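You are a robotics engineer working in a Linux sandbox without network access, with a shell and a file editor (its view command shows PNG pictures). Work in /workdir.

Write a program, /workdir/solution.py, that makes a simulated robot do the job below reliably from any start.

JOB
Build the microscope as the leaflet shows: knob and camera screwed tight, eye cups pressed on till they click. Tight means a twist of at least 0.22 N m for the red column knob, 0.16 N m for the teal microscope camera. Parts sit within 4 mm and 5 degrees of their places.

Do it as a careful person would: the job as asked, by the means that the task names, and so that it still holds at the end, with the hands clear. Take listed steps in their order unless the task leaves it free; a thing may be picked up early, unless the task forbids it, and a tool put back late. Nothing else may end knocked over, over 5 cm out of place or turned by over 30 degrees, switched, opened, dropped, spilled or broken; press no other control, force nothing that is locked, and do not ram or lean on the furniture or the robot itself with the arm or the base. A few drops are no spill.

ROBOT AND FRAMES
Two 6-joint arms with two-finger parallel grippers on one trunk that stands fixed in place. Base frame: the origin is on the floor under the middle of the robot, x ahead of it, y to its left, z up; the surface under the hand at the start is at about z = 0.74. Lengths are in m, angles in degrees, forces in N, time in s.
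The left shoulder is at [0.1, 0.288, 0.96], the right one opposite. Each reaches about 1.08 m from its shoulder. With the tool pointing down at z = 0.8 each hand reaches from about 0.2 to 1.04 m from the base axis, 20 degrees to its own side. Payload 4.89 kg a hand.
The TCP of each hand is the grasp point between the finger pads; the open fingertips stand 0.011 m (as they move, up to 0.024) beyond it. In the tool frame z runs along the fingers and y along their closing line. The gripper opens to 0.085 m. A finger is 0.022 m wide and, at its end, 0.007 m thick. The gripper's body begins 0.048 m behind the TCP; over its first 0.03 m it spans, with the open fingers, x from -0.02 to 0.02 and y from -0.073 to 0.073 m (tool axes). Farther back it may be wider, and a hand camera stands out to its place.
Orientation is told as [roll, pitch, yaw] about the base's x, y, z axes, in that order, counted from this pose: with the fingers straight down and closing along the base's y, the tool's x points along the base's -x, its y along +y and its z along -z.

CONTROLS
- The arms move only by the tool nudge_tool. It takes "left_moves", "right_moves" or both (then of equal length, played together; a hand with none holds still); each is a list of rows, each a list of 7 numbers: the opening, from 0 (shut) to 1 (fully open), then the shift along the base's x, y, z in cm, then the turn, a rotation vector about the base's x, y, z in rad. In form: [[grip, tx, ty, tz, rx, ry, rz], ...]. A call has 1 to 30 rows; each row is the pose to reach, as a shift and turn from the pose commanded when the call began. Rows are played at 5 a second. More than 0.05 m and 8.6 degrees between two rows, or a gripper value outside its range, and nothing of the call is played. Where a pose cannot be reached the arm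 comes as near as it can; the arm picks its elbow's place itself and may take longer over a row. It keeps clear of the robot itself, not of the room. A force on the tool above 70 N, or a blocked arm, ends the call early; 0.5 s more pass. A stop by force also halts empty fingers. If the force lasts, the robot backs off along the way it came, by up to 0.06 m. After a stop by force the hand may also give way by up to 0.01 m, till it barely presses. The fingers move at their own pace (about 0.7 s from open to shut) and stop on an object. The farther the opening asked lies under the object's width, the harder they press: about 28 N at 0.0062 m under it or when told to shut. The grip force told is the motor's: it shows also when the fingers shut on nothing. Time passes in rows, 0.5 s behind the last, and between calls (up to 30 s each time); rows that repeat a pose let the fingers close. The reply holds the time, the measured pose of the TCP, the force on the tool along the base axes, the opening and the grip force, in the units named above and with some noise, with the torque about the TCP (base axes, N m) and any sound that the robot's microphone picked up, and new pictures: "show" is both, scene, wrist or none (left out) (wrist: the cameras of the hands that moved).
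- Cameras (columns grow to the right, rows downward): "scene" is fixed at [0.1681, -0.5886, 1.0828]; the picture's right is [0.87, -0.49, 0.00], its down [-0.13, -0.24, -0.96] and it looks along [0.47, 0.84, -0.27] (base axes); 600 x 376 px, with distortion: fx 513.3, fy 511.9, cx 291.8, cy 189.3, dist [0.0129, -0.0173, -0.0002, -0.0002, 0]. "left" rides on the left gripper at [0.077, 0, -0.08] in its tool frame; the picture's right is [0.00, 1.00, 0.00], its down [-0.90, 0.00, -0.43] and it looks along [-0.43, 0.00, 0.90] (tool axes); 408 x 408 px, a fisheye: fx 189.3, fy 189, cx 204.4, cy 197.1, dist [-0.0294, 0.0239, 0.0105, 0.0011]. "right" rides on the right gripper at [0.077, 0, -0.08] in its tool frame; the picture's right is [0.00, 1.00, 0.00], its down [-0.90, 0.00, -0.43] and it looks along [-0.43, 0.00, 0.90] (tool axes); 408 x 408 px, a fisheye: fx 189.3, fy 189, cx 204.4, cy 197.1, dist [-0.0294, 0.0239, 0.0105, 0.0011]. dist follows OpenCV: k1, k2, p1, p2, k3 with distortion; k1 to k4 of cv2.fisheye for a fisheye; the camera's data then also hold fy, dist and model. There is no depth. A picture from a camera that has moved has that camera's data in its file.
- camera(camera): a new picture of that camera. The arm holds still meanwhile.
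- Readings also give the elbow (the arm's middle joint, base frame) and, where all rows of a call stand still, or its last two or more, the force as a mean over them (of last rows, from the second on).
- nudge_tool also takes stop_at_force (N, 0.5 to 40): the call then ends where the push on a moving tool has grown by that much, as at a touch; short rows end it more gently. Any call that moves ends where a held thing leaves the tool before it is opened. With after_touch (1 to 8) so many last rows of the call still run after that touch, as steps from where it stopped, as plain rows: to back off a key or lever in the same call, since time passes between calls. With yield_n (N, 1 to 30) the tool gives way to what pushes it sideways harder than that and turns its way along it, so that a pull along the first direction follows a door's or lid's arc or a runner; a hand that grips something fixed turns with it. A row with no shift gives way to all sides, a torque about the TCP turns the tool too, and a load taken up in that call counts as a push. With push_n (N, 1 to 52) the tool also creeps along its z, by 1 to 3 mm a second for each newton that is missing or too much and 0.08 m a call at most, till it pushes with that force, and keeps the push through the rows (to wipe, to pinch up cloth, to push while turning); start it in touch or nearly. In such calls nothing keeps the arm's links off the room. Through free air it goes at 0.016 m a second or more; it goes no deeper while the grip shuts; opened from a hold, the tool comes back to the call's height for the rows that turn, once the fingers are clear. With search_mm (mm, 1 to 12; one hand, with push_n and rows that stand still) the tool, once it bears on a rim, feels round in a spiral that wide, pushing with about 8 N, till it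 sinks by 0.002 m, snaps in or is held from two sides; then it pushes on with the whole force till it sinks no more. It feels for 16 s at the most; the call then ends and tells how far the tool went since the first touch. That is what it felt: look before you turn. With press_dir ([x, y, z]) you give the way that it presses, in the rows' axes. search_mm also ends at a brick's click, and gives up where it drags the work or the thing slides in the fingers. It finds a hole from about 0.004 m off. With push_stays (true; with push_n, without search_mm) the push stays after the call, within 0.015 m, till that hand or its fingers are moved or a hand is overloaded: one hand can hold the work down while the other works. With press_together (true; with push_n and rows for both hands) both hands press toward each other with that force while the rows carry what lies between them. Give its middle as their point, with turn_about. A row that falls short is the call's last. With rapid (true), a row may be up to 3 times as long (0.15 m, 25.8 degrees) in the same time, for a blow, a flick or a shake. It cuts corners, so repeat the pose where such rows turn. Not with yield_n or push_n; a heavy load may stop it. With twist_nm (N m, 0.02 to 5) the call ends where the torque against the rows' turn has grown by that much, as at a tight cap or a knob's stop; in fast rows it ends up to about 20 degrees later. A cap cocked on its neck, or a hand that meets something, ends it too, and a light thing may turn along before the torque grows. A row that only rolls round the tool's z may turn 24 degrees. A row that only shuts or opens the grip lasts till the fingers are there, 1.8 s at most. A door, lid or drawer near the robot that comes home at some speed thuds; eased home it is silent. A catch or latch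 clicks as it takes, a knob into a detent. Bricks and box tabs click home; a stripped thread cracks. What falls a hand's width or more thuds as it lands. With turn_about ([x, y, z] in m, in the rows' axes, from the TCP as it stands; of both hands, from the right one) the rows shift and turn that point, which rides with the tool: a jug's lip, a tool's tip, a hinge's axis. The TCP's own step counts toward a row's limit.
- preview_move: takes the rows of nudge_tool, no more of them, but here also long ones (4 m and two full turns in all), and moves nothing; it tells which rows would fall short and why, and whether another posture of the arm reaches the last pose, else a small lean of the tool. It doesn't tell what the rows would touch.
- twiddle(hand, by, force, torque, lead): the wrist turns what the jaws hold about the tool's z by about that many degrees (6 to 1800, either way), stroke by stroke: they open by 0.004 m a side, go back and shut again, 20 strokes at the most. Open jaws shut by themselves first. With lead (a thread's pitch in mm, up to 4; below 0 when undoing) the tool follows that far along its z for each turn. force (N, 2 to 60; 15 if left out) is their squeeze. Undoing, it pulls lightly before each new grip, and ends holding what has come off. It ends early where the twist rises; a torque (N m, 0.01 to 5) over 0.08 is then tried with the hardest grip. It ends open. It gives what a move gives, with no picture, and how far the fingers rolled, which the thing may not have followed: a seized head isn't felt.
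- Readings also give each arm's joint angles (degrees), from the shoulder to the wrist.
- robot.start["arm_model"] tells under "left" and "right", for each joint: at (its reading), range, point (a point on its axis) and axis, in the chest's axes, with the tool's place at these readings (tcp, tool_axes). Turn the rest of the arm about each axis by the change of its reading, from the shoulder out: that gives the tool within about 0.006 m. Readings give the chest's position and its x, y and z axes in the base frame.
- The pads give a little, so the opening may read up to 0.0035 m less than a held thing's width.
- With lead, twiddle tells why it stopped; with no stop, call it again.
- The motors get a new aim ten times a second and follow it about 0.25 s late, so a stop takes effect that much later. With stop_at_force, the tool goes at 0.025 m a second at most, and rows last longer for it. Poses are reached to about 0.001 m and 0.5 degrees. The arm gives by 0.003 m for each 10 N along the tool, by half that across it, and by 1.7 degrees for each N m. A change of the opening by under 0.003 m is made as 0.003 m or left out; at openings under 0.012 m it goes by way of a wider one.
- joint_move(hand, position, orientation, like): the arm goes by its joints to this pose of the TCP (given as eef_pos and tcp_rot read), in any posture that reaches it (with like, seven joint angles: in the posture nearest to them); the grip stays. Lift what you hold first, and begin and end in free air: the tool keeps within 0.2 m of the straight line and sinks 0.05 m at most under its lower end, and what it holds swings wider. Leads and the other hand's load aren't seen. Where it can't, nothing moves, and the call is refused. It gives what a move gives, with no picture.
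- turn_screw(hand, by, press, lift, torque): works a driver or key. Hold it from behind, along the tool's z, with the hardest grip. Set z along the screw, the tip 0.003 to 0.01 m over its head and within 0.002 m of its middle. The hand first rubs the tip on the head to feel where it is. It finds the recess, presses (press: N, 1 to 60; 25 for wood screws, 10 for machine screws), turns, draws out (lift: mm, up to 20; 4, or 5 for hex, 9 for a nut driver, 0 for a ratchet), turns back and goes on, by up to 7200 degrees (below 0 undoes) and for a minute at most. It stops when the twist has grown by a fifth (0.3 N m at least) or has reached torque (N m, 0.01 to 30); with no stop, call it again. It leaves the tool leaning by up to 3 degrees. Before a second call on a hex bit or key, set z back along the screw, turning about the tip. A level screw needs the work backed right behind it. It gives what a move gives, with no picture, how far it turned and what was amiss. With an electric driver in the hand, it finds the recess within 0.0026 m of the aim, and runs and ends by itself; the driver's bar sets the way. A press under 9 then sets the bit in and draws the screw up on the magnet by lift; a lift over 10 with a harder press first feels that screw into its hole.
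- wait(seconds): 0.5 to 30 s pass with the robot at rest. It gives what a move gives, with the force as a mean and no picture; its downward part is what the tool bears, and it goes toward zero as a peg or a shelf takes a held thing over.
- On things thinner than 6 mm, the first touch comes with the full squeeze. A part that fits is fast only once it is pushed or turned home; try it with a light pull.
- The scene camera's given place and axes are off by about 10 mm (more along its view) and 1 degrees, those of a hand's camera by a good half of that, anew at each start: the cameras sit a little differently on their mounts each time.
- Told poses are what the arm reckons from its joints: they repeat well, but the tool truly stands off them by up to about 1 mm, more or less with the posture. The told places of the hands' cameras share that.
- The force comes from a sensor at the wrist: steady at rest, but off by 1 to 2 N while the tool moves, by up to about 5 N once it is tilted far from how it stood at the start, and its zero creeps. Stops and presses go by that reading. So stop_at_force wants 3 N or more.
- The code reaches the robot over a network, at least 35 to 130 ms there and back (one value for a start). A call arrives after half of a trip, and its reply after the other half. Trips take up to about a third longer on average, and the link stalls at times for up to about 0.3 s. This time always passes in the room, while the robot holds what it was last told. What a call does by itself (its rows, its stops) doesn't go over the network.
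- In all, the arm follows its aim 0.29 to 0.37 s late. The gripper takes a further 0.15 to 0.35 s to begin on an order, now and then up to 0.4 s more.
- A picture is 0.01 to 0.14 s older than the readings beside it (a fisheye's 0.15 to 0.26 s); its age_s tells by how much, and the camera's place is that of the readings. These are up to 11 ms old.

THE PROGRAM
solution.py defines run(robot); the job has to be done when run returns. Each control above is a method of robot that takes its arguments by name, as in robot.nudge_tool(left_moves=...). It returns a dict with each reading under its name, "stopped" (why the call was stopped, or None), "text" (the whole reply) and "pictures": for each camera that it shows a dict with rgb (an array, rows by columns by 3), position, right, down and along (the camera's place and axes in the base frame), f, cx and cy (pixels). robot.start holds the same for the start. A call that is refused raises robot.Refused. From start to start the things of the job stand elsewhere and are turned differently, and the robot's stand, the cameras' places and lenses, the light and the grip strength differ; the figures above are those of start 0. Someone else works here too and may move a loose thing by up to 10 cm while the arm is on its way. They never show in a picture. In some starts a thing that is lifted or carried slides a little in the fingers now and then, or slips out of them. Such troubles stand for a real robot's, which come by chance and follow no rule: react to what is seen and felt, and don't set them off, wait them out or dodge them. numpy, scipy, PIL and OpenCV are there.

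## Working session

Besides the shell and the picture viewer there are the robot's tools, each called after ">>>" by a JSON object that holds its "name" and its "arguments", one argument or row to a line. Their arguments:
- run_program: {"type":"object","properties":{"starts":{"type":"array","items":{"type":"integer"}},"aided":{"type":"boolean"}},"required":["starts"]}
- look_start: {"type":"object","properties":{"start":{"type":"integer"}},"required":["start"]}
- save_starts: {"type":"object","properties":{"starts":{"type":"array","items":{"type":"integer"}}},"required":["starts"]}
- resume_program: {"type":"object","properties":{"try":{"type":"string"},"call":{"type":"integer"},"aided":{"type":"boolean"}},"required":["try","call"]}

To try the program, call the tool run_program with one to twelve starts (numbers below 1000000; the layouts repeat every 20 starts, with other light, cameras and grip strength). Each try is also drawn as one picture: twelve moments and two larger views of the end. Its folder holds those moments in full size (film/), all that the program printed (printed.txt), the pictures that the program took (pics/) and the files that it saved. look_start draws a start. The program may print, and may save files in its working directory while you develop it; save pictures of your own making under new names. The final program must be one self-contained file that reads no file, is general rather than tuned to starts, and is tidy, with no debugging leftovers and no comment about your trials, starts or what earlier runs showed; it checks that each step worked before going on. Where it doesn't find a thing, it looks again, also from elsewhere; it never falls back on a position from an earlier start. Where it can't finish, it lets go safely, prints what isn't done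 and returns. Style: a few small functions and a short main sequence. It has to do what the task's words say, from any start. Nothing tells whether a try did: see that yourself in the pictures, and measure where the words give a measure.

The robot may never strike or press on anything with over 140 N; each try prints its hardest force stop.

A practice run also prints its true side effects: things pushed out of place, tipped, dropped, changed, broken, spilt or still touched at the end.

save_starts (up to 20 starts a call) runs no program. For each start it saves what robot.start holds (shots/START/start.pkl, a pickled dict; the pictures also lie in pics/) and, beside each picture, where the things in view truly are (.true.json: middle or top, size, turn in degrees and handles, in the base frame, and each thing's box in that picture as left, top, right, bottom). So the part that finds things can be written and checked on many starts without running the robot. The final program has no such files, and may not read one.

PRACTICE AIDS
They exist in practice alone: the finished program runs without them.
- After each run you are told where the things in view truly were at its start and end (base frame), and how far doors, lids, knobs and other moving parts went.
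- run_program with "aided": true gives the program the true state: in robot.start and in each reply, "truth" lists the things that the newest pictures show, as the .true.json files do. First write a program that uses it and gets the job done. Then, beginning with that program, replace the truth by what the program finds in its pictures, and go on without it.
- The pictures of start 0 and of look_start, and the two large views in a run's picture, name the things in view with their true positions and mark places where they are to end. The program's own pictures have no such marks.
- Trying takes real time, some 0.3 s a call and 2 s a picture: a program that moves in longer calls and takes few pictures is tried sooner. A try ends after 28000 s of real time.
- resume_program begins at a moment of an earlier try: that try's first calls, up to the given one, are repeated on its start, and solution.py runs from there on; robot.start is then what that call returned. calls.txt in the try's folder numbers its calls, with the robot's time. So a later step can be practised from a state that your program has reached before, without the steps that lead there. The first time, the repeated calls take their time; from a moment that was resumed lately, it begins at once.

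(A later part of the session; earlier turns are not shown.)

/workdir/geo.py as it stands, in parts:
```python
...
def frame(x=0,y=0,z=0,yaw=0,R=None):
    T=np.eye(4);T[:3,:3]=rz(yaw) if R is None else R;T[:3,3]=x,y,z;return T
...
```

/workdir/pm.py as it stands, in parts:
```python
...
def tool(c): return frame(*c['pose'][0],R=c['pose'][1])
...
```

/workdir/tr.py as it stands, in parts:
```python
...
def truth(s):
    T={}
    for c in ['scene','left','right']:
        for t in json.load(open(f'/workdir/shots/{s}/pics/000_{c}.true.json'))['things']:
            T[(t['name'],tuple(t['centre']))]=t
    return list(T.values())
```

```bash
cd /workdir; cat pm.py; cat ba.py; cat cal2.py; cat bench0.py; cat tr.py; cat vw.py; cat ortho.py
```

```text
from geo import *
import geo,sys,json,os
from vw import OBJ,grid,vcam,warp
RAW=pickle.load(open('runs/005_start118/shots.pkl','rb'))
CAL=np.array(json.load(open('cal.json'))) if os.path.exists('cal.json') else np.array([1.52,0.66,13.78,-4.67,2.49,1.92])
S=[corrected(c,CAL) for c in RAW]
OBJ['base']=(0.484,0.399,-92,0.1,0.1);OBJ['cam']=(0.4907,0.1406,-4,0.04,0.028)
def F(x=0,y=0,z=0,R=None): return frame(x*MM,y*MM,z*MM,R=R)
class D(dict): __getattr__=dict.__getitem__
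def knobs(d,y,z,a,b): return [Prism(disc(d),a,b,'dark',at=F(0,y,z,ry(s*90)),bevel=.5) for s in (1,-1)]
DEF=dict(
 base=(dict(w=170,d=220,h=14,r=12,bw=46,bh=44,cy=75,cw=25,ch=188,sd=8,sh=200,px=50,py=-37,pd=5,ph=30),lambda p:[Prism(rect(p.w,p.d,p.r),0,p.h,'g'),Prism(rect(p.bw,p.bw,2,0,p.cy),p.h,p.bh,'g'),Prism(rect(p.cw,p.cw,0.5,0,p.cy),p.bh,p.ch,'m'),Prism(disc(p.sd,0,p.cy),p.ch,p.sh,'m')]+[Prism(disc(p.pd,s*p.px,p.py),p.h,p.ph,'m') for s in(1,-1)]),
 pad=(dict(w=120,d=50,h=8,r=3,px=50,pd=6),lambda p:[Prism(rect(p.w,p.d,p.r),0,p.h,'w',[disc(p.pd,s*p.px) for s in (1,-1)])]),
 holder=(dict(w=120,d=50,h=12,r=3,px=50,pd=6,sx=28,sw=17,sd=41),lambda p:[Prism(rect(p.w,p.d,p.r),0,p.h,'b',[disc(p.pd,s*p.px) for s in (1,-1)]+[rect(p.sw,p.sd,0,s*p.sx) for s in (1,-1)])]),
 jaw2=(dict(w=16,d=40,h=19,w2=11,h2=25),lambda p:[Prism(rect(p.w,p.d),0,p.h,'y'),Prism(rect(p.w2,p.d),p.h,p.h2,'y')]),
 long=(dict(w=36,h=40,r=3,i=26),lambda p:[Prism(rect(p.w,p.w,p.r),0,p.h,'k',[rect(p.i,p.i)])]),
 short=(dict(w=36,h=22,r=3,i=26),lambda p:[Prism(rect(p.w,p.w,p.r),0,p.h,'k',[rect(p.i,p.i)])]),
 ring=(dict(w=36,h=28,i=26,sy=65,ry=-47,D=72,Di=46,rh=10,bw=26,bh=10,dy=14),lambda p:[Prism(rect(p.w,p.w,3,0,p.sy),0,p.h,'k',[rect(p.i,p.i,0,0,p.sy)]),Prism(disc(p.D,0,p.ry),0,p.rh,'k',[disc(p.Di,0,p.ry)]),Prism(rect(p.bw,64,0,0,17),0,p.bh,'k'),Prism(disc(8,0,p.dy),p.bh,p.bh,'r')]),
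 arm=(dict(w=56,d=164,h=16,r=4,hw=45,hy=-54,cy=58,i=26,bw=50,y0=10,y1=82,bh=50,kd=30,ky=28,kz=33,kx=38),lambda p:[Prism(rect(p.w,p.d,p.r),0,p.h,'w',[rect(p.hw,p.hw,0,0,p.hy),rect(p.i,p.i,0,0,p.cy)]),Prism(rect(p.bw,p.y1-p.y0,4,0,(p.y0+p.y1)/2),p.h,p.bh,'w',[rect(p.i,p.i,0,0,p.cy)])]+knobs(p.kd,p.ky,p.kz,p.bw/2,p.kx)),
 zoom=(dict(w=56,d=56,z1=32,z2=76,z3=84,bw=40,pw=44,z0=14,nd=34,kd=22,kz=56,kx=36,bev=.9,lx=10,ld=14),lambda p:[Prism(rect(p.w,p.d,3),p.z1,p.z2,'w',bevel=p.bev),Prism(rect(p.bw,p.bw),p.z2,p.z3,'m'),Prism(rect(p.pw,p.pw),p.z0,p.z1,'k'),Prism(disc(p.nd),0,p.z0,'k')]+knobs(p.kd,0,p.kz,p.w/2,p.kx)+[Prism(disc(p.ld,s*p.lx),p.z3,p.z3,'b') for s in(1,-1)]),
 head=(dict(w=55,d=62,by=8,h=28,bev=.9,vy=22,td=30,ti=24,vh=48,tx=32,ty=-28,tz=52.5,ta=30,tl=22,cl=34,cd=32),lambda p:[Prism(rect(p.w,p.d,3,0,p.by),0,p.h,'w',bevel=p.bev),Prism(disc(p.td,0,p.vy),p.h,p.vh,'k',[disc(p.ti,0,p.vy)])]+[q for s in(1,-1) for q in (Prism(disc(p.td),-p.tl,0,'k',[disc(p.ti)],F(s*p.tx,p.ty,p.tz,rx(p.ta))),Prism(disc(p.cd),-p.cl,-p.tl,'w',(),F(s*p.tx,p.ty,p.tz,rx(p.ta))))]),
 eye1=(dict(d0=23,z0=18,d1=30,z1=40,d2=27,z2=49,ld=19),lambda p:[Prism(disc(p.d0),0,p.z0,'m'),Prism(disc(p.d1),p.z0,p.z1,'k'),Prism(disc(p.d2),p.z1,p.z2,'k'),Prism(disc(p.ld),p.z2,p.z2,'b')]),
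 adapter=(dict(d0=23,z0=18,d1=30,z1=37,d2=25,z2=43,ld=16),lambda p:[Prism(disc(p.d0),0,p.z0,'m'),Prism(disc(p.d1),p.z0,p.z1,'k'),Prism(disc(p.d2),p.z1,p.z2,'k'),Prism(disc(p.ld),p.z2,p.z2,'b')]),
 cup2=(dict(d=34,i=27,h=15),lambda p:[Prism(disc(p.d),0,p.h,'k',[disc(p.i)])]),
 knob=(dict(d=34,h=17,bev=.6),lambda p:[Prism(disc(p.d),0,p.h,'r',bevel=p.bev)]),
 cam=(dict(w=38,z0=8,z1=40,d=30,bev=.6,uw=14,ud=6),lambda p:[Prism(rect(p.w,p.w,2),p.z0,p.z1,'t',bevel=p.bev),Prism(disc(p.d),0,p.z0,'k'),Prism(rect(p.uw,p.ud),p.z1,p.z1,'k')]),
)
GRIP=[Prism(rect(44,50,0,0,s*60),-100,-14,'k') for s in(1,-1)]+[Prism(rect(26,20,0,0,s*50),-30,14,'k') for s in(1,-1)]+[Prism(rect(84,100),-150,-62,'k')]
def tool(c): return frame(*c['pose'][0],R=c['pose'][1])
ST=json.load(open('pm.json')) if os.path.exists('pm.json') else {}
def state(name):
    p=dict(DEF[name][0],X=OBJ[name][0]*1000,Y=OBJ[name][1]*1000,Z=738.7,A=OBJ[name][2]);p.update(ST.get(name,{}));return D(p)
def pose(p): return frame(p.X*MM,p.Y*MM,p.Z*MM,p.A)
def inview(c,T,P):
    W=apply(T,P);uv=project(c,W);tl=inv(tool(c))
    return (np.hypot(uv[:,0]-204,uv[:,1]-197)<215)&(uv.min(1)>6)&(uv.max(1)<401)&~hidden(GRIP,apply(tl,c['position']),apply(tl,W))
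def views(name,p,far=0.27):
    T=pose(p);o=[]
    for c in S:
        if np.linalg.norm(c['position']-T[:3,3]-[0,0,OBJ[name][3]/2])<far and inview(c,T,np.array([[0,0,0.01],[0,0,0.19 if name=='base' else 0.01]])).any(): o.append(c)
    return o
def measure(name,p,reach,V):
    m=DEF[name][1](p);T=pose(p);obs=[]
    for c in V:
        e=apply(inv(T),c['position']);P,Tn,ok=edges(m,e);ok&=~hidden(m,e,P)&inview(c,T,P)
        if ok.sum()<5: continue
        uv,n=image_edges(c,T,P[ok],Tn[ok]);off,g=seek(c,uv,n,reach)
        obs.append((c,ok,uv+n*off[:,None],n,np.clip((g-3)/12,0,1)))
    return obs
def resid(name,p,obs):
    m=DEF[name][1](p);T=pose(p);r=[]
    for c,ok,q,n,w in obs:
        P=edges(m,apply(inv(T),c['position']))[0][ok];r.append(((project(c,apply(T,P))-q)*n).sum(1))
    return np.concatenate(r)
def fit(name,reaches=(6,4,3,2,2),far=0.27,fixed=()):
    p=state(name);V=views(name,p,far);keys=[k for k in p if k not in fixed]
    for reach in reaches:
        obs=measure(name,p,reach,V);w=np.concatenate([o[4] for o in obs]);r=resid(name,p,obs)
        J=[]
        for k in keys:
            for h in (1e-4,-1e-4):
                try: J.append((resid(name,D(p,**{k:p[k]+h}),obs)-r)/h);break
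                except IndexError: pass
            else: J.append(0*r)
        J=np.array(J).T;d=np.zeros(len(keys))
        for _ in range(10):
            W=w/(1+((r+J@d)/(reach/4))**2)**2;d=-np.linalg.solve(J.T@(J*W[:,None])+np.eye(len(keys))*1.0,J.T@(W*r))
        for k,x in zip(keys,d): p[k]+=float(x)
    print(name,len(V),'med',np.median(np.abs(r[w>0.5])).round(2),' '.join(f'{k}={v:.1f}' for k,v in p.items()));ST[name]=dict(p);json.dump(ST,open('pm.json','w'))
def overlay(name,c,half=None,n=450,z=None,at=(0,0)):
    p=state(name);m=DEF[name][1](p);T=pose(p)
    v=vcam(c,apply(T,np.array([*at,z if z else OBJ[name][3]/2])),half or np.hypot(OBJ[name][4],OBJ[name][3]/2)*1.15+0.004,n);im=warp(c,v,1.4)
    e=apply(inv(T),c['position']);P,Tn,ok=edges(m,e);ok&=~hidden(m,e,P)&inview(c,T,P)
    for u in project(v,apply(T,P[ok])): cv2.circle(im,tuple(int(x) for x in (u*16).round()),20,(0,255,255),-1,cv2.LINE_AA,4)
    return im
by=lambda t,k:[c for c in S if c['tag']==t][k]
if __name__=='__main__':
    for n in sys.argv[1:] or DEF: fit(n,far=0.2 if n not in('base','ring') else 0.3,fixed=('Z',))
from lib0 import *
from scipy.optimize import least_squares
import itertools,sys
S=pickle.load(open('runs/005_start118/shots.pkl','rb'))
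st=np.stack([cv2.cvtColor(c['rgb'],cv2.COLOR_RGB2GRAY) for c in S]).astype(float)
mask=(np.percentile(st,85,axis=0)>62).astype(np.uint8);mask=cv2.erode(mask,np.ones((9,9)))
cv2.imwrite('v/mask.png',np.hstack([mask*255,np.clip(np.median(st,0)*2,0,255)]))
sift=cv2.SIFT_create(contrastThreshold=0.02)
F=[]
for c in S:
    g=cv2.resize(cv2.cvtColor(c['rgb'],cv2.COLOR_RGB2GRAY),None,fx=2,fy=2,interpolation=cv2.INTER_CUBIC)
    k,d=sift.detectAndCompute(g,cv2.resize(mask,None,fx=2,fy=2))
    F.append(((np.array([p.pt for p in k])-0.25+0.5)/2-0.5,d))
M=[]
bf=cv2.BFMatcher()
for i,j in itertools.combinations(range(len(S)),2):
    B=S[j]['position']-S[i]['position']
    if np.linalg.norm(B)>0.25: continue
    m=[(a.queryIdx,a.trainIdx) for a,b in bf.knnMatch(F[i][1],F[j][1],k=2) if a.distance<0.65*b.distance]
    if len(m)<12: continue
    m=np.array(m);M+= [(i,j,*F[i][0][a],*F[j][0][b]) for a,b in m]
M=np.array(M);print(len(M));np.save('M.npy',M)
I=M[:,0].astype(int);J=M[:,1].astype(int)
AX=np.array([np.stack([c['right'],c['down'],c['along']],1) for c in S]);PO=np.array([c['position'] for c in S])
def res(x):
    c=dict(S[0],right=np.eye(3)[0],down=np.eye(3)[1],along=np.eye(3)[2])
    if len(x)>6: c.update(f=c['f']+x[6],fy=c['fy']+x[6],cx=c['cx']+x[7],cy=c['cy']+x[8])
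    A=AX@Rot.from_rotvec(x[3:6]/1000).as_matrix();P=PO+AX@x[:3]/1000
    a=np.einsum('nij,nj->ni',A[I],rays(c,M[:,2:4]));b=np.einsum('nij,nj->ni',A[J],rays(c,M[:,4:6]))
    B=P[J]-P[I]
    return 189*np.einsum('ni,ni->n',np.cross(a,b),B)/np.sqrt((np.cross(a,B)**2).sum(1)+(np.cross(b,B)**2).sum(1))
for n in (6,9):
    x=np.zeros(n)
    for fs in (3,1,0.3): x=least_squares(res,x,loss='cauchy',f_scale=fs).x
    print(x.round(2),np.median(np.abs(res(x))),np.median(np.abs(res(x*0))))
from pm import *
import pm
# joint: camera correction + table height, and per-view residual shifts
for it in range(2):
    O={}
    for n in DEF:
        p=state(n);m=DEF[n][1](p);T=pose(p)
        for c,ok,q,nn,w in measure(n,p,2,views(n,p,0.3)):
            i=[k for k,s in enumerate(pm.S) if s is c][0]
            P=apply(T,edges(m,apply(inv(T),c['position']))[0][ok]);O.setdefault(i,[]).append((P,q,nn,w,np.full(len(w),list(DEF).index(n))))
    O={i:[np.concatenate(x) for x in zip(*v)] for i,v in O.items()}
    def res(x):
        sh=np.c_[x[7:].reshape(-1,2),np.full(len(DEF),x[6])]*MM
        return np.concatenate([((project(corrected(RAW[i],x[:6]),P+sh[k])-q)*n).sum(1)*np.sqrt(w) for i,(P,q,n,w,k) in O.items()])
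    x=least_squares(res,np.r_[CAL,0,np.zeros(2*len(DEF))],loss='cauchy',f_scale=0.4,diff_step=None,max_nfev=8).x;print(x[:7].round(2),x[7:].round(1));break
json.dump(list(x[:6]),open('cal.json','w'))
for j,n in enumerate(DEF):
    p=state(n);p['X']+=x[7+2*j];p['Y']+=x[8+2*j];p['Z']+=x[6];ST[n]=dict(p)
json.dump(ST,open('pm.json','w'))
sh=np.c_[x[7:].reshape(-1,2),np.full(len(DEF),x[6])]*MM
if len(sys.argv)>1:
  for i,(P,q,n,w,k) in sorted(O.items()):
    if w.sum()<400 or i%3: continue
    c=corrected(RAW[i],x[:6]);f=lambda y:((project(c,P+sh[k]+y*MM)-q)*n).sum(1)*np.sqrt(w)
    y=least_squares(f,np.zeros(3),loss='cauchy',f_scale=0.4).x
    print(i,c['tag'],c['pose'][0].round(2),Rot.from_matrix(c['pose'][1]@R0.T).as_euler('xyz',degrees=True).round(),y.round(2),np.median(np.abs(f(y))[w>.5]).round(2))
from geo import *
from tr import truth
import os
from vw import grid
ims=[]
for s in range(20):
    d=pickle.load(open(f'shots/{s}/start.pkl','rb'))
    g=np.stack(np.meshgrid(np.arange(-0.3,1.7,0.005),np.arange(-1.7,1.2,0.005),[0.74],indexing='ij'),-1)[:,:,0]
    M=np.zeros(g.shape[:2],np.uint8);info=[]
    for h in ('left','right'):
        c=d['pictures'][h];rgb=cv2.GaussianBlur(c['rgb'].astype(np.float32),(0,0),1.2)+1
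        r,gg,b=rgb.transpose(2,0,1);m=(gg>1.25*r)&(gg>1.05*b)&(gg>25)
        info.append((np.median(rgb[m],0).round(),np.percentile(np.log(gg/r)[m],[5,50,95]).round(2),np.percentile(np.log(gg/b)[m],[5,50,95]).round(2)))
        uv=project(c,g).astype(np.float32);M|=cv2.remap(m.astype(np.uint8),uv[...,0],uv[...,1],cv2.INTER_NEAREST)
    M=cv2.morphologyEx(M,cv2.MORPH_OPEN,np.ones((5,5)))
    P=g[M>0][:,:2].astype(np.float32);(cx,cy),(w,hh),a=cv2.minAreaRect(P)
    if w>hh:a-=90;w,hh=hh,w
    a=(a+90)%180-90;Q=P@rz(a)[:2,:2];lo,hi=Q.min(0),Q.max(0)
    t=np.array([x['centre'][:2] for x in truth(s)])@rz(a)[:2,:2]-[lo[0],hi[1]]
    print(s,round(a,1),lo.round(2),hi.round(2),round(w,2),t.min(0).round(2),t.max(0).round(2),*info[s%2])
    ims.append(cv2.resize(M[::-1,::-1]*255,None,fx=.5,fy=.5))
cv2.imwrite('v/t.png',grid(ims,5))
import json,pickle
def truth(s):
    T={}
    for c in ['scene','left','right']:
        for t in json.load(open(f'/workdir/shots/{s}/pics/000_{c}.true.json'))['things']:
            T[(t['name'],tuple(t['centre']))]=t
    return list(T.values())
from lib0 import *
import sys
exec(open('/workdir/t2.py').read().split('def gp')[0])
def vcam(c,T,half,n=500):
    a=T-c['position'];d=np.linalg.norm(a);a=a/d
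    r=np.cross(a,[0,0,1.]) if abs(a[2])<0.95 else np.cross(a,[1.,0,0])*-1*np.sign(1)
    r/=np.linalg.norm(r);dn=np.cross(a,r)
    return dict(position=c['position'],right=r,down=dn,along=a,f=n/2*d/half,fy=n/2*d/half,cx=n/2,cy=n/2,model='radial',dist=np.zeros(5),n=n)
def warp(c,v,gain=1):
    n=v['n'];u,w=np.meshgrid(np.arange(n),np.arange(n))
    m=project(c,c['position']+rays(v,np.stack([u,w],-1))).astype(np.float32)
    im=cv2.remap(np.ascontiguousarray(c['rgb'][:,:,::-1]),m[...,0],m[...,1],cv2.INTER_CUBIC)
    return np.clip(255*(im/255.)**(1/gain),0,255).astype(np.uint8)
def grid(ims,k):
    ims=list(ims)
    while len(ims)%k: ims.append(np.zeros_like(ims[0]))
    return np.vstack([np.hstack(ims[i:i+k]) for i in range(0,len(ims),k)])
if __name__=='__main__':
    S=pickle.load(open('runs/005_start118/shots.pkl','rb'));ims=[]
    for name in sys.argv[1:]:
        o=OBJ[name]
        for c in S:
            if c['tag']==name:
                ims.append(warp(c,vcam(c,np.array([o[0],o[1],0.74+o[3]*(0.5 if name!='col' else 0.93)]),np.hypot(o[4],o[3]/2 if name!='col' else 0)*1.15+0.004,440),1.4))
    cv2.imwrite('v/t.png',grid(ims,4))
from geo import *
from vw import OBJ,grid
import sys
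S=[corrected(c,np.array([1.52,0.66,13.78,-4.67,2.49,1.92])) for c in pickle.load(open('runs/005_start118/shots.pkl','rb'))]
OBJ['base']=(0.484,0.399,-92);OBJ['cam']=(0.503,0.139,0)
def ortho(c,T,half,n=600):
    g=(np.arange(n)-n/2)*2*half/n;u,v=np.meshgrid(g,-g)
    m=project(c,apply(T,np.stack([u,v,0*u],-1))).astype(np.float32)
    im=cv2.remap(np.ascontiguousarray(c['rgb'][:,:,::-1]),m[...,0],m[...,1],cv2.INTER_CUBIC)
    im=np.clip(255*(im/255.)**(1/1.4),0,255).astype(np.uint8)
    for t in np.arange(-15,16)*0.01:
        k=int(round(n/2+t*n/2/half));col=(0,0,255) if abs(t)<1e-6 else (0,255,255)
        if 0<=k<n: im[k,::6]=col;im[::6,k]=col
    return im
if __name__=='__main__':
    def P(name,z): o=OBJ[name];return frame(o[0],o[1],0.74+z,o[2])
    by=lambda t,k:[c for c in S if c['tag']==t][k]
    ims=[ortho(by('survey',1),P('base',0.014),0.125),ortho(by('head',0),P('head',0.028),0.06),ortho(by('head',3),P('head',0)@frame(-0.032,0,0.03,R=rz(90)@rx(90)),0.06),
      ortho(by('arm',3),P('arm',0)@frame(0.022,0,0.0,R=rz(90)@rx(90)),0.1),ortho(by('ring',0),P('ring',0.01),0.1),ortho(by('zoom',3),P('zoom',0)@frame(0,-0.028,0.04,R=rx(90)),0.06)]
    cv2.imwrite('v/t.png',grid(ims,3))
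```

View /workdir/start0/pics/000_scene.png

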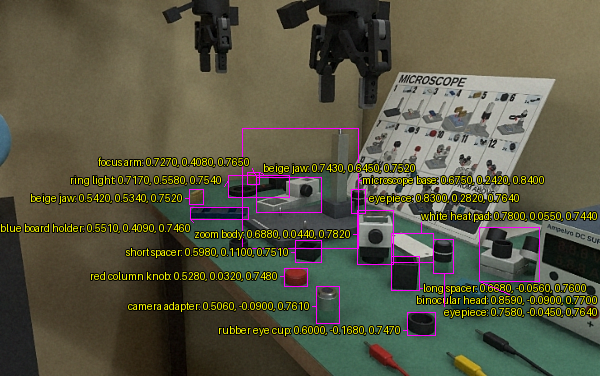

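View /workdir/start0/pics/000_left.png

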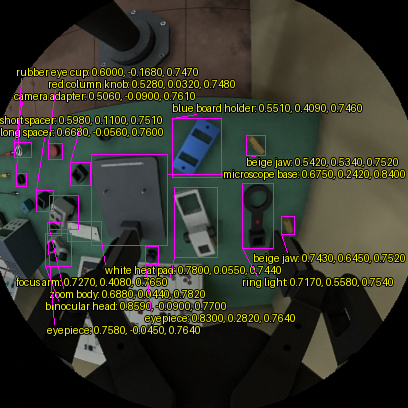

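```bash
cd /workdir; cat t3.py; ls runs/006_start118 runs/006_start118/film; cat runs/006_start118/calls.txt | head -30; cat pm.json | python3 -c "
import json,sys
for k,v in json.load(sys.stdin).items(): print(k,{a:round(b,1) for a,b in v.items()})"; python3 -c "
from tr import truth
for t in truth(18): print(t)"
```

```text
def run(robot):
    b=Bot(robot)
    b.move('left',[0.5,0.42,1.12]);b.move('right',[0.55,-0.04,1.03],R0)
    R=rz(-90)@ry(-60)@R0
    b.move('left',np.array([0.55,0.19,1.11])-R@CAM_P,R,hold=3)
    def snap(tag):
        b.shot('left',tag);b.shots[-1]['other']=b.pose('right');b.shots[-1]['ow']=b.last['right_gripper_width']
    b.move('right',[0.55,-0.04,1.03],R0,grip=36/85,hold=6);snap('side')
    for g in (36/85,1,10/85):
        b.move('right',[0.55,-0.04,1.03],rz(90)@R0,grip=g,hold=6);snap('front')
    for name,x,y,yaw,z,w in [('head',0.691,0.077,2,0.767,56),('knob',0.544,0.069,0,0.768,34),('cam',0.4937,0.1436,27,0.78,38),('cup',0.55,-0.02,0,0.767,34)]:
        Rg=rz(yaw)@R0
        b.move('right',[0.55,-0.04,0.92],Rg,grip=min(1,(w+20)/85),hold=0)
        b.move('right',[x,y,0.86],Rg);b.move('right',[x,y,z],hold=2)
        if name=='cup':
            for ww in (36,32,28):
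                r=b.move('right',grip=ww/85,hold=4);print(ww,r['right_gripper_width'],r['right_grip_force'])
        r=b.move('right',grip=0,hold=5);print(name,r['text'])
        b.move('right',[x,y,0.88],hold=0);r=b.move('right',[0.55,-0.04,0.92],R0,hold=5);print(r['right_ft_force'],r['right_torque'],r['right_gripper_width'])
        b.shot('right','held'+name)
        b.move('right',[0.55,0.0,1.07],rx(68)@R0,hold=3);snap(name)
        b.move('right',[0.55,-0.04,0.92],Rg,hold=0);b.move('right',[x,y,0.86],Rg);b.move('right',[x,y,z+0.0005],hold=2)
        b.move('right',grip=min(1,(w+20)/85),hold=4);b.move('right',[x,y,0.88],hold=0)
    b.save()
runs/006_start118:
calls.txt
film
film.png
pics
printed.txt
shots.pkl
solution.py

runs/006_start118/film:
00_0s.png
01_14s.png
02_21s.png
03_35s.png
04_46s.png
05_59s.png
06_65s.png
07_78s.png
08_90s.png
09_103s.png
10_110s.png
11_119s.png
1 1.5 s nudge_tool
2 3.1 s nudge_tool
3 7.2 s nudge_tool
4 9.4 s nudge_tool
5 9.4 s camera
6 13.8 s nudge_tool
7 13.8 s camera
8 16.0 s nudge_tool
9 16.1 s camera
10 18.2 s nudge_tool
11 18.3 s camera
12 21.2 s nudge_tool
13 23.1 s nudge_tool
14 24.9 s nudge_tool
15 27.4 s nudge_tool
16 28.8 s nudge_tool
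17 31.5 s nudge_tool
18 31.6 s camera
19 34.7 s nudge_tool
20 34.8 s camera
21 37.3 s nudge_tool
22 39.3 s nudge_tool
23 41.0 s nudge_tool
24 43.1 s nudge_tool
25 44.5 s nudge_tool
26 46.2 s nudge_tool
27 47.8 s nudge_tool
28 49.5 s nudge_tool
29 52.0 s nudge_tool
30 53.2 s nudge_tool
base {'w': 170.3, 'd': 220.3, 'h': 18.2, 'r': 14.7, 'bw': 49.5, 'bh': 47.8, 'cy': 75.4, 'cw': 24.3, 'ch': 187.5, 'sd': 5.6, 'sh': 200.1, 'px': 49.8, 'py': -34.5, 'pd': 5.7, 'ph': 34.9, 'cd': 24.8, 'bd': 49.3, 'bev': 1.0, 'by': 75.1, 'X': 482.7, 'Y': 398.2, 'Z': 738.5, 'A': -91.8}
pad {'w': 119.7, 'd': 49.9, 'h': 7.9, 'r': 3.5, 'px': 49.9, 'pd': 6.2, 'X': 711.0, 'Y': 205.5, 'Z': 738.5, 'A': -92.3}
holder {'w': 119.3, 'd': 49.6, 'h': 11.8, 'r': 2.8, 'px': 49.9, 'pd': 6.4, 'sx': 27.9, 'sw': 16.7, 'sd': 40.8, 'X': 443.5, 'Y': 678.3, 'Z': 738.5, 'A': -147.3}
jaw2 {'w': 15.4, 'd': 39.6, 'h': 19.0, 'w2': 9.9, 'h2': 24.7, 'X': 423.3, 'Y': 559.2, 'Z': 738.5, 'A': -115.7}
long {'w': 35.8, 'h': 39.9, 'r': 2.8, 'i': 25.7, 'd': 35.5, 'j': 25.7, 'X': 475.8, 'Y': 264.6, 'Z': 738.5, 'A': 158.4}
short {'w': 35.8, 'h': 21.8, 'r': 3.2, 'i': 25.7, 'd': 35.9, 'j': 25.8, 'X': 411.9, 'Y': 65.3, 'Z': 738.5, 'A': 169.1}
ring {'w': 39.7, 'h': 27.7, 'i': 25.3, 'sy': 63.1, 'ry': -46.7, 'D': 72.0, 'Di': 46.2, 'rh': 11.3, 'bw': 28.2, 'bh': 9.0, 'dy': 14.7, 'd': 39.5, 'j': 25.0, 'X': 758.9, 'Y': 742.1, 'Z': 738.5, 'A': 57.0}
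arm {'w': 55.8, 'd': 164.0, 'h': 17.9, 'r': 4.2, 'hw': 44.7, 'hy': -49.9, 'cy': 60.0, 'i': 25.5, 'bw': 44.0, 'y0': 8.1, 'y1': 81.9, 'bh': 49.9, 'kd': 28.6, 'ky': 26.0, 'kz': 34.0, 'kx': 36.3, 'hd': 48.7, 'j': 25.5, 'X': 657.8, 'Y': 595.5, 'Z': 738.5, 'A': 79.9}
zoom {'w': 52.0, 'd': 56.1, 'z1': 32.7, 'z2': 74.3, 'z3': 83.9, 'bw': 35.8, 'pw': 43.6, 'z0': 14.3, 'nd': 36.3, 'kd': 24.6, 'kz': 54.3, 'kx': 34.4, 'bev': 0.7, 'lx': 9.1, 'ld': 14.0, 'bd': 39.7, 'pd': 47.6, 'X': 584.3, 'Y': 212.7, 'Z': 738.5, 'A': -18.4}
head {'w': 55.7, 'd': 63.9, 'by': 7.2, 'h': 28.5, 'bev': 0.0, 'vy': 23.3, 'td': 29.6, 'ti': 25.0, 'vh': 51.9, 'tx': 31.0, 'ty': -28.6, 'tz': 52.7, 'ta': 29.8, 'tl': 23.7, 'cl': 35.9, 'cd': 34.1, 'X': 666.7, 'Y': 75.0, 'Z': 738.5, 'A': -87.9}
eye1 {'d0': 21.9, 'z0': 20.1, 'd1': 29.7, 'z1': 39.5, 'd2': 25.8, 'z2': 48.4, 'ld': 18.0, 'b0': 33.6, 'b1': 33.6, 'X': 696.6, 'Y': 403.2, 'Z': 738.5, 'A': 146.0}
adapter {'d0': 22.5, 'z0': 20.5, 'd1': 30.3, 'z1': 37.3, 'd2': 22.7, 'z2': 43.0, 'ld': 15.6, 'X': 834.0, 'Y': 94.9, 'Z': 738.5, 'A': -72.0}
cup2 {'d': 33.7, 'i': 27.4, 'h': 14.6, 'X': 548.4, 'Y': -21.1, 'Z': 738.5, 'A': 21.0}
knob {'d': 33.2, 'h': 15.8, 'bev': 0.1, 'X': 542.4, 'Y': 68.4, 'Z': 738.5, 'A': -16.0}
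cam {'w': 37.6, 'z0': 6.1, 'z1': 38.1, 'd': 31.2, 'bev': 0.6, 'uw': 6.0, 'ud': 15.0, 'dd': 37.4, 'X': 492.5, 'Y': 143.1, 'Z': 738.5, 'A': -63.0}
{'name': 'microscope base', 'centre': [0.484, 0.399, 0.84], 'size': [0.17, 0.22, 0.2], 'yaw': -92.0, 'tilt': 0, 'foot_top_z': [0.74, 0.94], 'box': [300, 111, 378, 223]}
{'name': 'white heat pad', 'centre': [0.712, 0.206, 0.744], 'size': [0.12, 0.05, 0.008], 'yaw': -92.0, 'tilt': 0, 'foot_top_z': [0.74, 0.748], 'box': [246, 221, 287, 239]}
{'name': 'blue board holder', 'centre': [0.445, 0.679, 0.746], 'size': [0.12, 0.05, 0.012], 'yaw': -147.0, 'tilt': 0, 'foot_top_z': [0.74, 0.752], 'box': [385, 134, 401, 174]}
{'name': 'beige jaw', 'centre': [0.706, 0.469, 0.752], 'size': [0.016, 0.04, 0.025], 'yaw': -94.0, 'tilt': 0, 'foot_top_z': [0.74, 0.765], 'box': [331, 217, 342, 233]}
{'name': 'beige jaw', 'centre': [0.424, 0.56, 0.752], 'size': [0.016, 0.04, 0.025], 'yaw': -116.0, 'tilt': 0, 'foot_top_z': [0.74, 0.765], 'box': [369, 137, 384, 154]}
{'name': 'long spacer', 'centre': [0.477, 0.265, 0.76], 'size': [0.036, 0.036, 0.04], 'yaw': 158.0, 'tilt': 0, 'foot_top_z': [0.74, 0.78], 'box': [290, 143, 314, 164]}
{'name': 'ring light', 'centre': [0.76, 0.743, 0.754], 'size': [0.072, 0.166, 0.028], 'yaw': 57.0, 'tilt': 0, 'foot_top_z': [0.74, 0.768], 'box': [361, 213, 393, 248]}
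{'name': 'focus arm', 'centre': [0.659, 0.596, 0.765], 'size': [0.076, 0.164, 0.05], 'yaw': 80.0, 'tilt': 0, 'foot_top_z': [0.74, 0.79], 'box': [348, 188, 384, 234]}
{'name': 'short spacer', 'centre': [0.413, 0.066, 0.751], 'size': [0.036, 0.036, 0.022], 'yaw': 169.0, 'tilt': 0, 'foot_top_z': [0.74, 0.762], 'box': [215, 112, 234, 130]}
{'name': 'zoom body', 'centre': [0.586, 0.213, 0.782], 'size': [0.072, 0.056, 0.084], 'yaw': -18.0, 'tilt': 0, 'foot_top_z': [0.74, 0.824], 'box': [266, 181, 299, 214]}
{'name': 'binocular head', 'centre': [0.667, 0.076, 0.77], 'size': [0.096, 0.081, 0.06], 'yaw': -88.0, 'tilt': 0, 'foot_top_z': [0.74, 0.8], 'box': [207, 210, 244, 241]}
{'name': 'eyepiece', 'centre': [0.698, 0.404, 0.764], 'size': [0.03, 0.03, 0.049], 'yaw': 146.0, 'tilt': 0, 'foot_top_z': [0.74, 0.789], 'box': [317, 219, 333, 235]}
{'name': 'eyepiece', 'centre': [0.71, 0.304, 0.764], 'size': [0.03, 0.03, 0.049], 'yaw': 9.0, 'tilt': 0, 'foot_top_z': [0.74, 0.789], 'box': [292, 224, 306, 239]}
{'name': 'camera adapter', 'centre': [0.835, 0.095, 0.761], 'size': [0.03, 0.03, 0.043], 'yaw': -72.0, 'tilt': 0, 'foot_top_z': [0.74, 0.783], 'box': [222, 259, 233, 273]}
{'name': 'red column knob', 'centre': [0.544, 0.069, 0.748], 'size': [0.034, 0.034, 0.017], 'yaw': -16.0, 'tilt': 0, 'foot_top_z': [0.74, 0.757], 'box': [217, 167, 231, 182]}
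{'name': 'rubber eye cup', 'centre': [0.779, 0.035, 0.747], 'size': [0.034, 0.034, 0.015], 'yaw': 57.0, 'tilt': 0, 'foot_top_z': [0.74, 0.755], 'box': [203, 244, 214, 256]}
```

```bash
mkdir -p /workdir/src && cd /workdir/src && cat > m1_geo.py <<'EOF'
"""Build the microscope of the leaflet. Lengths are in mm, angles in degrees, poses are 4 x 4 matrices."""
import itertools
from collections import namedtuple

import cv2
import numpy as np
from numpy.linalg import inv, norm
from scipy.optimize import least_squares
from scipy.spatial.transform import Rotation

TABLE = 740.0
SAME = np.eye(4)
DOWN = np.diag([-1.0, 1, -1, 1])


class Trouble(Exception):
    """A step did not work out."""


# ---------------------------------------------------------------- poses and solids

def shift(x=0, y=0, z=0):
    pose = np.eye(4)
    pose[:3, 3] = x, y, z
    return pose


def turn(axis, degrees):
    i, j = {"x": (1, 2), "y": (2, 0), "z": (0, 1)}[axis]
    pose = np.eye(4)
    pose[i, i] = pose[j, j] = np.cos(np.radians(degrees))
    pose[j, i] = np.sin(np.radians(degrees))
    pose[i, j] = -pose[j, i]
    return pose


def motion(six):
    """The pose of a shift and a rotation vector."""
    pose = shift(*six[:3])
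    pose[:3, :3] = Rotation.from_rotvec(six[3:], degrees=True).as_matrix()
    return pose


def difference(start, end):
    """The shift and the rotation vector from one pose to another, in the base's axes."""
    rotation = Rotation.from_matrix(end[:3, :3] @ start[:3, :3].T)
    return np.r_[end[:3, 3] - start[:3, 3], rotation.as_rotvec(degrees=True)]


def apply(pose, points):
    return points @ pose[:3, :3].T + pose[:3, 3]


def rect(width, depth, radius=0.0, x=0.0, y=0.0):
    return x, y, width / 2, depth / 2, radius


def disc(diameter, x=0.0, y=0.0):
    return rect(diameter, diameter, diameter / 2, x, y)


Prism = namedtuple("Prism", "outline bottom top colour holes at bevel", defaults=((), SAME, 0.0))


def outline_distance(outline, points):
    x, y, a, b, r = outline
    u, v = np.abs(points[..., 0] - x) - a + r, np.abs(points[..., 1] - y) - b + r
    return np.hypot(np.maximum(u, 0), np.maximum(v, 0)) + np.minimum(np.maximum(u, v), 0) - r


def distance(shape, points):
    """The signed distance of points from a list of prisms."""
    nearest = np.inf
    for prism in shape:
        local = apply(inv(prism.at), points)
        side = outline_distance(prism.outline, local)
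        for hole in prism.holes:
            side = np.maximum(side, -outline_distance(hole, local))
        end = np.maximum(prism.bottom - local[..., 2], local[..., 2] - prism.top)
        outside = np.hypot(np.maximum(side, 0), np.maximum(end, 0))
        nearest = np.minimum(nearest, outside + np.minimum(np.maximum(side, end), 0))
    return nearest


def rim(outline, step):
    """Points round an outline, and their outward normals."""
    x, y, a, b, r = outline
    points, normals = [], []
    for normal in np.array([[1.0, 0], [0, 1], [-1, 0], [0, -1]]):
        tangent = np.array([-normal[1], normal[0]])
        half = abs(tangent @ [a, b]) - r
        along = spread(-half, half, step)
        points.append(normal * [a, b] + np.outer(along, tangent))
        normals.append(np.tile(normal, (len(along), 1)))
        arc = spread(0, r * np.pi / 2, step) / max(r, 1e-9)
        normals.append(np.outer(np.cos(arc), normal) + np.outer(np.sin(arc), tangent))
        points.append((normal + tangent) * [a - r, b - r] + r * normals[-1])
    return np.vstack(points) + [x, y], np.vstack(normals)


def spread(low, high, step):
    count = int((high - low) / step + 0.5)
    return low + (np.arange(count) + 0.5) / max(count, 1) * (high - low)


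def at_height(points, z):
    return np.c_[points, np.full(len(points), z)]
EOF
cat > m3_arm.py <<'EOF'


# ---------------------------------------------------------------- the arms

def tip_length(opening):
    """How far the fingertips stand beyond the TCP."""
    return np.sqrt(57.5 ** 2 - (opening / 2 - 5.5) ** 2) - 33


def balls(start, end, radius, count):
    return np.c_[np.linspace(start, end, count), np.full(count, radius)]


def hand_balls(opening):
    """Balls (x, y, z, radius) that fill the gripper and its camera, in the tool frame."""
    y, tip = opening / 2, tip_length(opening)
    half = [balls((-8, y + 3.5, tip - 3.5), (8, y + 3.5, tip - 3.5), 3.5, 4),
            balls((20, 0, -95), (20, 8, -95), 15, 1), balls((0, 22, -90), (0, 22, -115), 20, 2)]
    for x in (-1, 1):
        half += [balls((5 * x, y + 7, tip - 12), (5 * x, y + 7, tip - 40), 7, 5),
                 balls((9 * x, y + 24, tip - 45), (9 * x, 58, -75), 11, 4),
                 balls((9 * x, y + 9, tip - 46), (9 * x, 14, -70), 9, 4),
                 balls((9 * x, 8, -59), (9 * x, 44, -84), 11, 3)]
    half += [balls((-44, 8, -94), (-44, 8, -108), 13, 2)]
    middle = [balls((45, 0, -102), (85, 0, -98), 20, 4), balls((0, 0, -120), (0, 0, -150), 39, 2)]
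    return np.vstack(half + [np.vstack(half) * [1, -1, 1, 1]] + middle)


class Arm:
    """One arm with its camera. Its posture is (azimuth, reach, height, pitch, swing, roll)."""

    def __init__(self, robot, name):
        self.robot, self.name, self.reply = robot, name, robot.start
        self.side = 1 if name == "left" else -1
        self.shoulder = np.array([60.0, 420 * self.side, 960])
        self.offset, self.mount = np.zeros(3), np.zeros(6)
        self.opening, self.load, self.hold = 85.0, None, SAME

    def read(self, key):
        return np.array(self.reply[f"{self.name}_{key}"])

    @property
    def pose(self):
        pose = shift(*(1000 * self.read("eef_pos") + self.offset))
        pose[:3, :3] = Rotation.from_euler("xyz", self.read("tcp_rot"), degrees=True).as_matrix()
        return pose @ DOWN

    @property
    def width(self):
        return 1000 * self.read("gripper_width")

    def posture(self, pose):
        x, y, z = pose[:3, 3] - 242 * pose[:3, 2] - self.shoulder
        ahead = np.sqrt(max(x * x + y * y - 134 ** 2, 1))
        azimuth = np.degrees(np.arctan2(y, x) + self.side * np.arctan2(134, ahead))
        m = turn("z", -azimuth) @ pose @ DOWN
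        pitch, swing, roll = np.arctan2(m[0, 2], m[2, 2]), -np.arcsin(m[1, 2]), np.arctan2(m[1, 0], m[1, 1])
        return np.r_[azimuth, ahead - 100 * np.cos(pitch), z + 100 * np.sin(pitch), np.degrees([pitch, swing, roll])]

    def links(self, posture):
        """The poses of the shoulder, the wrist's first joint, its middle and the tool."""
        azimuth, reach, height, pitch, swing, roll = posture
        shoulder = shift(*self.shoulder) @ turn("z", azimuth)
        wrist = shoulder @ shift(reach, 0, height) @ turn("y", pitch)
        middle = wrist @ shift(100, -134 * self.side) @ turn("x", swing)
        return shoulder, wrist, middle, middle @ turn("z", roll) @ DOWN @ shift(z=242)

    def pose_of(self, posture):
        return self.links(posture)[-1]

    @staticmethod
    def reaches(posture):
        _, reach, height, pitch, swing, roll = posture
        return (np.hypot(reach, height) < 808 and reach > 150 and -95 < pitch < 50
                and abs(swing) < 65 and abs(roll) < 168)

    def arm_balls(self, posture):
        shoulder, wrist, middle, _ = self.links(posture)
        span = np.hypot(*posture[1:3])
        rise = np.arctan2(posture[2], posture[1]) + np.arccos(min(1, (425 ** 2 + span ** 2 - 392 ** 2) / (850 * span)))
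        elbow, inward = 425 * np.array([np.cos(rise), 0, np.sin(rise)]), np.array([0, -self.side, 0])
        return np.vstack([balls(*apply(shoulder, np.array([138 * inward, elbow + 138 * inward])), 62, 8),
                          balls(apply(shoulder, elbow), wrist[:3, 3], 48, 10),
                          balls(*apply(wrist, np.outer([-10, 134], inward)), 48, 4),
                          balls(*apply(middle, np.array([[-100, 0, 0], [-50, 0, 0]])), 46, 2),
                          balls(*apply(middle, np.array([[0, 0, 20], [0, 0, -70]])), 46, 4)])

    def body(self, pose, opening):
        """Balls that fill the arm and its hand at a pose."""
        hand = hand_balls(opening)
        return np.vstack([self.arm_balls(self.posture(pose)), np.c_[apply(pose, hand[:, :3]), hand[:, 3]]])

    def play(self, poses, **options):
        """Go through poses that lie a row apart; tell why the arm stopped, if it did."""
        for first in range(0, len(poses), 30):
            start = self.pose
            steps = [difference(start, pose) for pose in poses[first:first + 30]]
            rows = [[self.opening / 85, *(step[:3] / 10), *np.radians(step[3:])] for step in steps]
            self.reply = self.robot.nudge_tool(**{f"{self.name}_moves": np.array(rows).tolist()}, **options)
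            if self.reply["stopped"]:
                break
        return self.reply["stopped"]

    def sweep(self, postures):
        """Poses a row apart along a line through postures."""
        poses = [self.pose_of(postures[0])]
        for start, end in zip(postures, postures[1:]):
            fine = [self.pose_of(posture) for posture in np.linspace(start, end, 7)]
            steps = np.array([difference(a, b) for a, b in zip(fine, fine[1:])])
            count = int(6 * max(norm(steps[:, :3], axis=1).max() / 42, norm(steps[:, 3:], axis=1).max() / 7.5)) + 1
            poses += [self.pose_of(posture) for posture in np.linspace(start, end, count + 1)[1:]]
        return poses[1:]
EOF
cat > d_survey.py <<'EOF'

import pickle
def project(c,P):
    P=np.asarray(P,float)-1000*np.array(c['position'])
    x=P@c['right'];y=P@c['down'];z=P@c['along'];k=c['dist']
    r=np.hypot(x,y)+1e-12;t=np.arctan2(r,z);t2=t*t
    s=t*(1+t2*(k[0]+t2*(k[1]+t2*(k[2]+t2*k[3]))))/r
    return np.stack([c['f']*x*s+c['cx'],c['fy']*y*s+c['cy']],-1)
def find_bench(pics):
    g=np.stack(np.meshgrid(np.arange(-300,1700,5.),np.arange(-1700,1200,5.),[TABLE],indexing='ij'),-1)[:,:,0]
    M=np.zeros(g.shape[:2],np.uint8)
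    for c in pics:
        r,gg,b=(cv2.GaussianBlur(c['rgb'].astype(np.float32),(0,0),1.2)+1).transpose(2,0,1)
        uv=project(c,g).astype(np.float32);M|=cv2.remap(((gg>1.25*r)&(gg>1.05*b)&(gg>25)).astype(np.uint8),uv[...,0],uv[...,1],cv2.INTER_NEAREST)
    M=cv2.morphologyEx(M,cv2.MORPH_OPEN,np.ones((5,5)))
    n,lab,st,_=cv2.connectedComponentsWithStats(cv2.dilate(M,np.ones((9,9))))
    M&=lab==1+st[1:,4].argmax()
    P=g[M>0][:,:2].astype(np.float32);_,(w,hh),a=cv2.minAreaRect(P)
    if w>hh:a-=90
    a=(a+90)%180-90;Q=P@turn('z',a)[:2,:2]
    return turn('z',a)@shift(Q[:,0].min(),Q[:,1].max(),TABLE)
LEANS=[(0,-22,0),(65,8,-12),(140,0,15),(35,20,0),(-50,-8,18),(-120,10,-15)]
def run(robot):
    arms=[Arm(robot,n) for n in('left','right')]
    bench=find_bench([robot.start['pictures'][n] for n in('left','right')]);binv=inv(bench)
    def free(arm,q):
        B=arm.body(arm.pose_of(q),85);P=apply(binv,B[:,:3])
        return (P[:,1]+B[:,3]).max()<-25 and (P[:,0]+B[:,3]).max()<520
    def go(arm,q):
        arm.play(arm.sweep([arm.posture(arm.pose),q])+[arm.pose_of(q)]*2)
        e=difference(arm.pose,arm.pose_of(q))
        if arm.reply['stopped'] or np.abs(e).max()>2:print(arm.name,q.round(),e.round(1),arm.reply['stopped'])
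    def park(arm):
        for az in range(30,-60,-10):
            q=np.array([az*arm.side,300,430,0,0,0.])
            if free(arm,q):return go(arm,q)
    spots=[apply(bench,np.array([x,y,260.])) for y,x in zip(np.linspace(-150,-850,12),[130,340]*6)]
    shots=[dict(robot.start['pictures'][a.name],hand=a.name,tool=a.pose,width=85) for a in arms]
    for arm,other,mine in ((arms[1],arms[0],spots[6:]),(arms[0],arms[1],spots[5::-1])):
        park(other)
        for spot,(roll,pitch,swing) in zip(mine,LEANS):
            q=arm.posture(shift(*spot)@DOWN);R=turn('z',q[0])@turn('y',pitch)@turn('x',swing)@turn('z',roll)@DOWN
            for k in range(30):
                q=arm.posture(shift(*spot)@R)
                if arm.reaches(q) and free(arm,q):break
                d=np.array([600,100*arm.side,spot[2]])-spot;spot=spot+20*d/norm(d)
            else: print('none');continue
            go(arm,q)
            r=robot.camera(camera=arm.name)
            shots.append(dict(r['pictures'][arm.name],hand=arm.name,tool=arm.pose,width=85,truth=r.get('truth')))
    pickle.dump(dict(shots=shots,bench=bench),open('shots.pkl','wb'))
EOF
cat > /workdir/fake.py <<'EOF'
import pickle,numpy as np,sys
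from scipy.spatial.transform import Rotation as Rot
class Fake:
    class Refused(Exception):pass
    def __init__(s,n): s.start=pickle.load(open(f'/workdir/shots/{n}/start.pkl','rb'));s.st=dict(s.start);s.st['stopped']=None;s.t=0
    def nudge_tool(s,**k):
        for h in('left','right'):
            rows=k.get(h+'_moves')
            if rows is None:continue
            rows=np.array(rows);assert len(rows)<=30
            d=np.diff(np.vstack([np.zeros(6),rows[:,1:]]),axis=0);assert np.linalg.norm(d[:,:3],axis=1).max()<5
            R=Rot.from_rotvec(np.vstack([np.zeros(3),rows[:,4:]]));assert np.degrees((R[1:]*R[:-1].inv()).magnitude()).max()<8.6
            s.st[h+'_eef_pos']=np.array(s.st[h+'_eef_pos'])+rows[-1,1:4]/100
            s.st[h+'_tcp_rot']=(R[-1]*Rot.from_euler('xyz',s.st[h+'_tcp_rot'],degrees=True)).as_euler('xyz',degrees=True);s.t+=len(rows)/5+.5
        return dict(s.st)
    def camera(s,camera): return s.start
EOF
cd /workdir; cat src/m1_geo.py src/m3_arm.py src/d_survey.py > solution.py; cd v; python3 -c "
import sys;sys.path.insert(0,'/workdir')
import solution,fake,pickle,numpy as np
for n in range(20):
    f=fake.Fake(n);solution.run(f);d=pickle.load(open('shots.pkl','rb'));B=np.linalg.inv(d['bench'])
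    print(n,round(f.t),d['bench'][:2,3].round(),np.degrees(np.arctan2(d['bench'][1,0],d['bench'][0,0])).round(),[tuple((B@s['tool'])[:2,3].round().astype(int).tolist()) for s in d['shots'][2:]])
"
```

```text
0 45 [445. 698.] -0.0 [(130, -532), (287, -655), (130, -659), (285, -746), (130, -786), (340, -850), (340, -468), (130, -405), (340, -341), (130, -277), (340, -214), (135, -230)]
1 45 [400. 763.] -0.0 [(130, -532), (304, -667), (130, -659), (298, -766), (130, -786), (340, -850), (340, -468), (130, -405), (340, -341), (130, -277), (340, -214), (139, -209)]
2 46 [495. 680.] 0.0 [(130, -532), (246, -670), (130, -659), (243, -746), (130, -786), (321, -844), (340, -468), (130, -405), (340, -341), (130, -277), (340, -214), (124, -250)]
3 45 [390. 730.] 0.0 [(130, -532), (311, -648), (130, -659), (309, -748), (130, -786), (340, -850), (340, -468), (130, -405), (340, -341), (130, -277), (340, -214), (140, -209)]
4 45 [345. 815.] 0.0 [(130, -532), (314, -692), (130, -659), (316, -778), (130, -786), (340, -850), (340, -468), (130, -405), (340, -341), (130, -277), (340, -214), (134, -170)]
5 45 [338. 735.] 0.0 [(130, -532), (333, -614), (130, -659), (340, -723), (130, -786), (340, -850), (340, -468), (130, -405), (340, -341), (130, -277), (340, -214), (140, -189)]
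6 46 [444. 795.] 0.0 [(130, -532), (265, -714), (130, -659), (251, -804), (130, -786), (321, -855), (340, -468), (130, -405), (340, -341), (130, -277), (340, -214), (132, -210)]
7 46 [545. 775.] -0.0 [(130, -532), (198, -737), (130, -659), (182, -809), (130, -786), (240, -859), (340, -468), (130, -405), (340, -341), (130, -277), (340, -214), (119, -229)]
8 46 [486. 682.] -0.0 [(130, -532), (264, -660), (130, -659), (263, -743), (130, -786), (340, -850), (340, -468), (130, -405), (340, -341), (130, -277), (340, -214), (127, -250)]
9 44 [338. 685.] 0.0 [(130, -532), (340, -595), (130, -659), (340, -723), (130, -786), (340, -850), (340, -468), (130, -405), (340, -341), (130, -277), (340, -214), (153, -227)]
10 46 [445. 800.] 0.0 [(130, -532), (267, -715), (130, -659), (253, -806), (130, -786), (321, -855), (340, -468), (130, -405), (340, -341), (130, -277), (340, -214), (133, -210)]
11 45 [336. 793.] 1.0 [(130, -532), (318, -672), (130, -659), (322, -759), (130, -786), (340, -850), (340, -468), (130, -405), (340, -341), (130, -277), (340, -214), (135, -169)]
12 51 [899. 150.] -44.0 [(130, -532), (340, -595), (130, -659), (340, -723), (130, -786), (340, -850), (175, -397), (41, -359), (65, -290), (-49, -258), (80, -229), (-119, -225)]
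13 44 [190. 690.] 0.0 [(130, -532), (340, -595), (130, -659), (340, -723), (130, -786), (340, -850), (340, -468), (130, -405), (340, -341), (130, -277), (340, -214), (130, -150)]
14 45 [343. 741.] -0.0 [(130, -532), (334, -615), (130, -659), (340, -723), (130, -786), (340, -850), (340, -468), (130, -405), (340, -341), (130, -277), (340, -214), (140, -189)]
15 46 [495. 730.] 0.0 [(130, -532), (241, -694), (130, -659), (231, -773), (130, -786), (300, -847), (340, -468), (130, -405), (340, -341), (130, -277), (340, -214), (126, -230)]
16 46 [535. 740.] 0.0 [(130, -532), (205, -715), (130, -659), (193, -785), (130, -786), (260, -847), (340, -468), (130, -405), (340, -341), (130, -277), (340, -214), (119, -229)]
17 46 [495. 680.] 0.0 [(130, -532), (246, -670), (130, -659), (243, -746), (130, -786), (321, -844), (340, -468), (130, -405), (340, -341), (130, -277), (340, -214), (124, -250)]
18 45 [345. 830.] 0.0 [(130, -532), (315, -692), (130, -659), (317, -778), (130, -786), (340, -850), (340, -468), (130, -405), (340, -341), (130, -277), (340, -214), (134, -170)]
19 46 [498. 695.] -1.0 [(130, -532), (266, -662), (130, -659), (264, -747), (130, -786), (340, -850), (340, -468), (130, -405), (340, -341), (130, -277), (340, -214), (127, -250)]
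```

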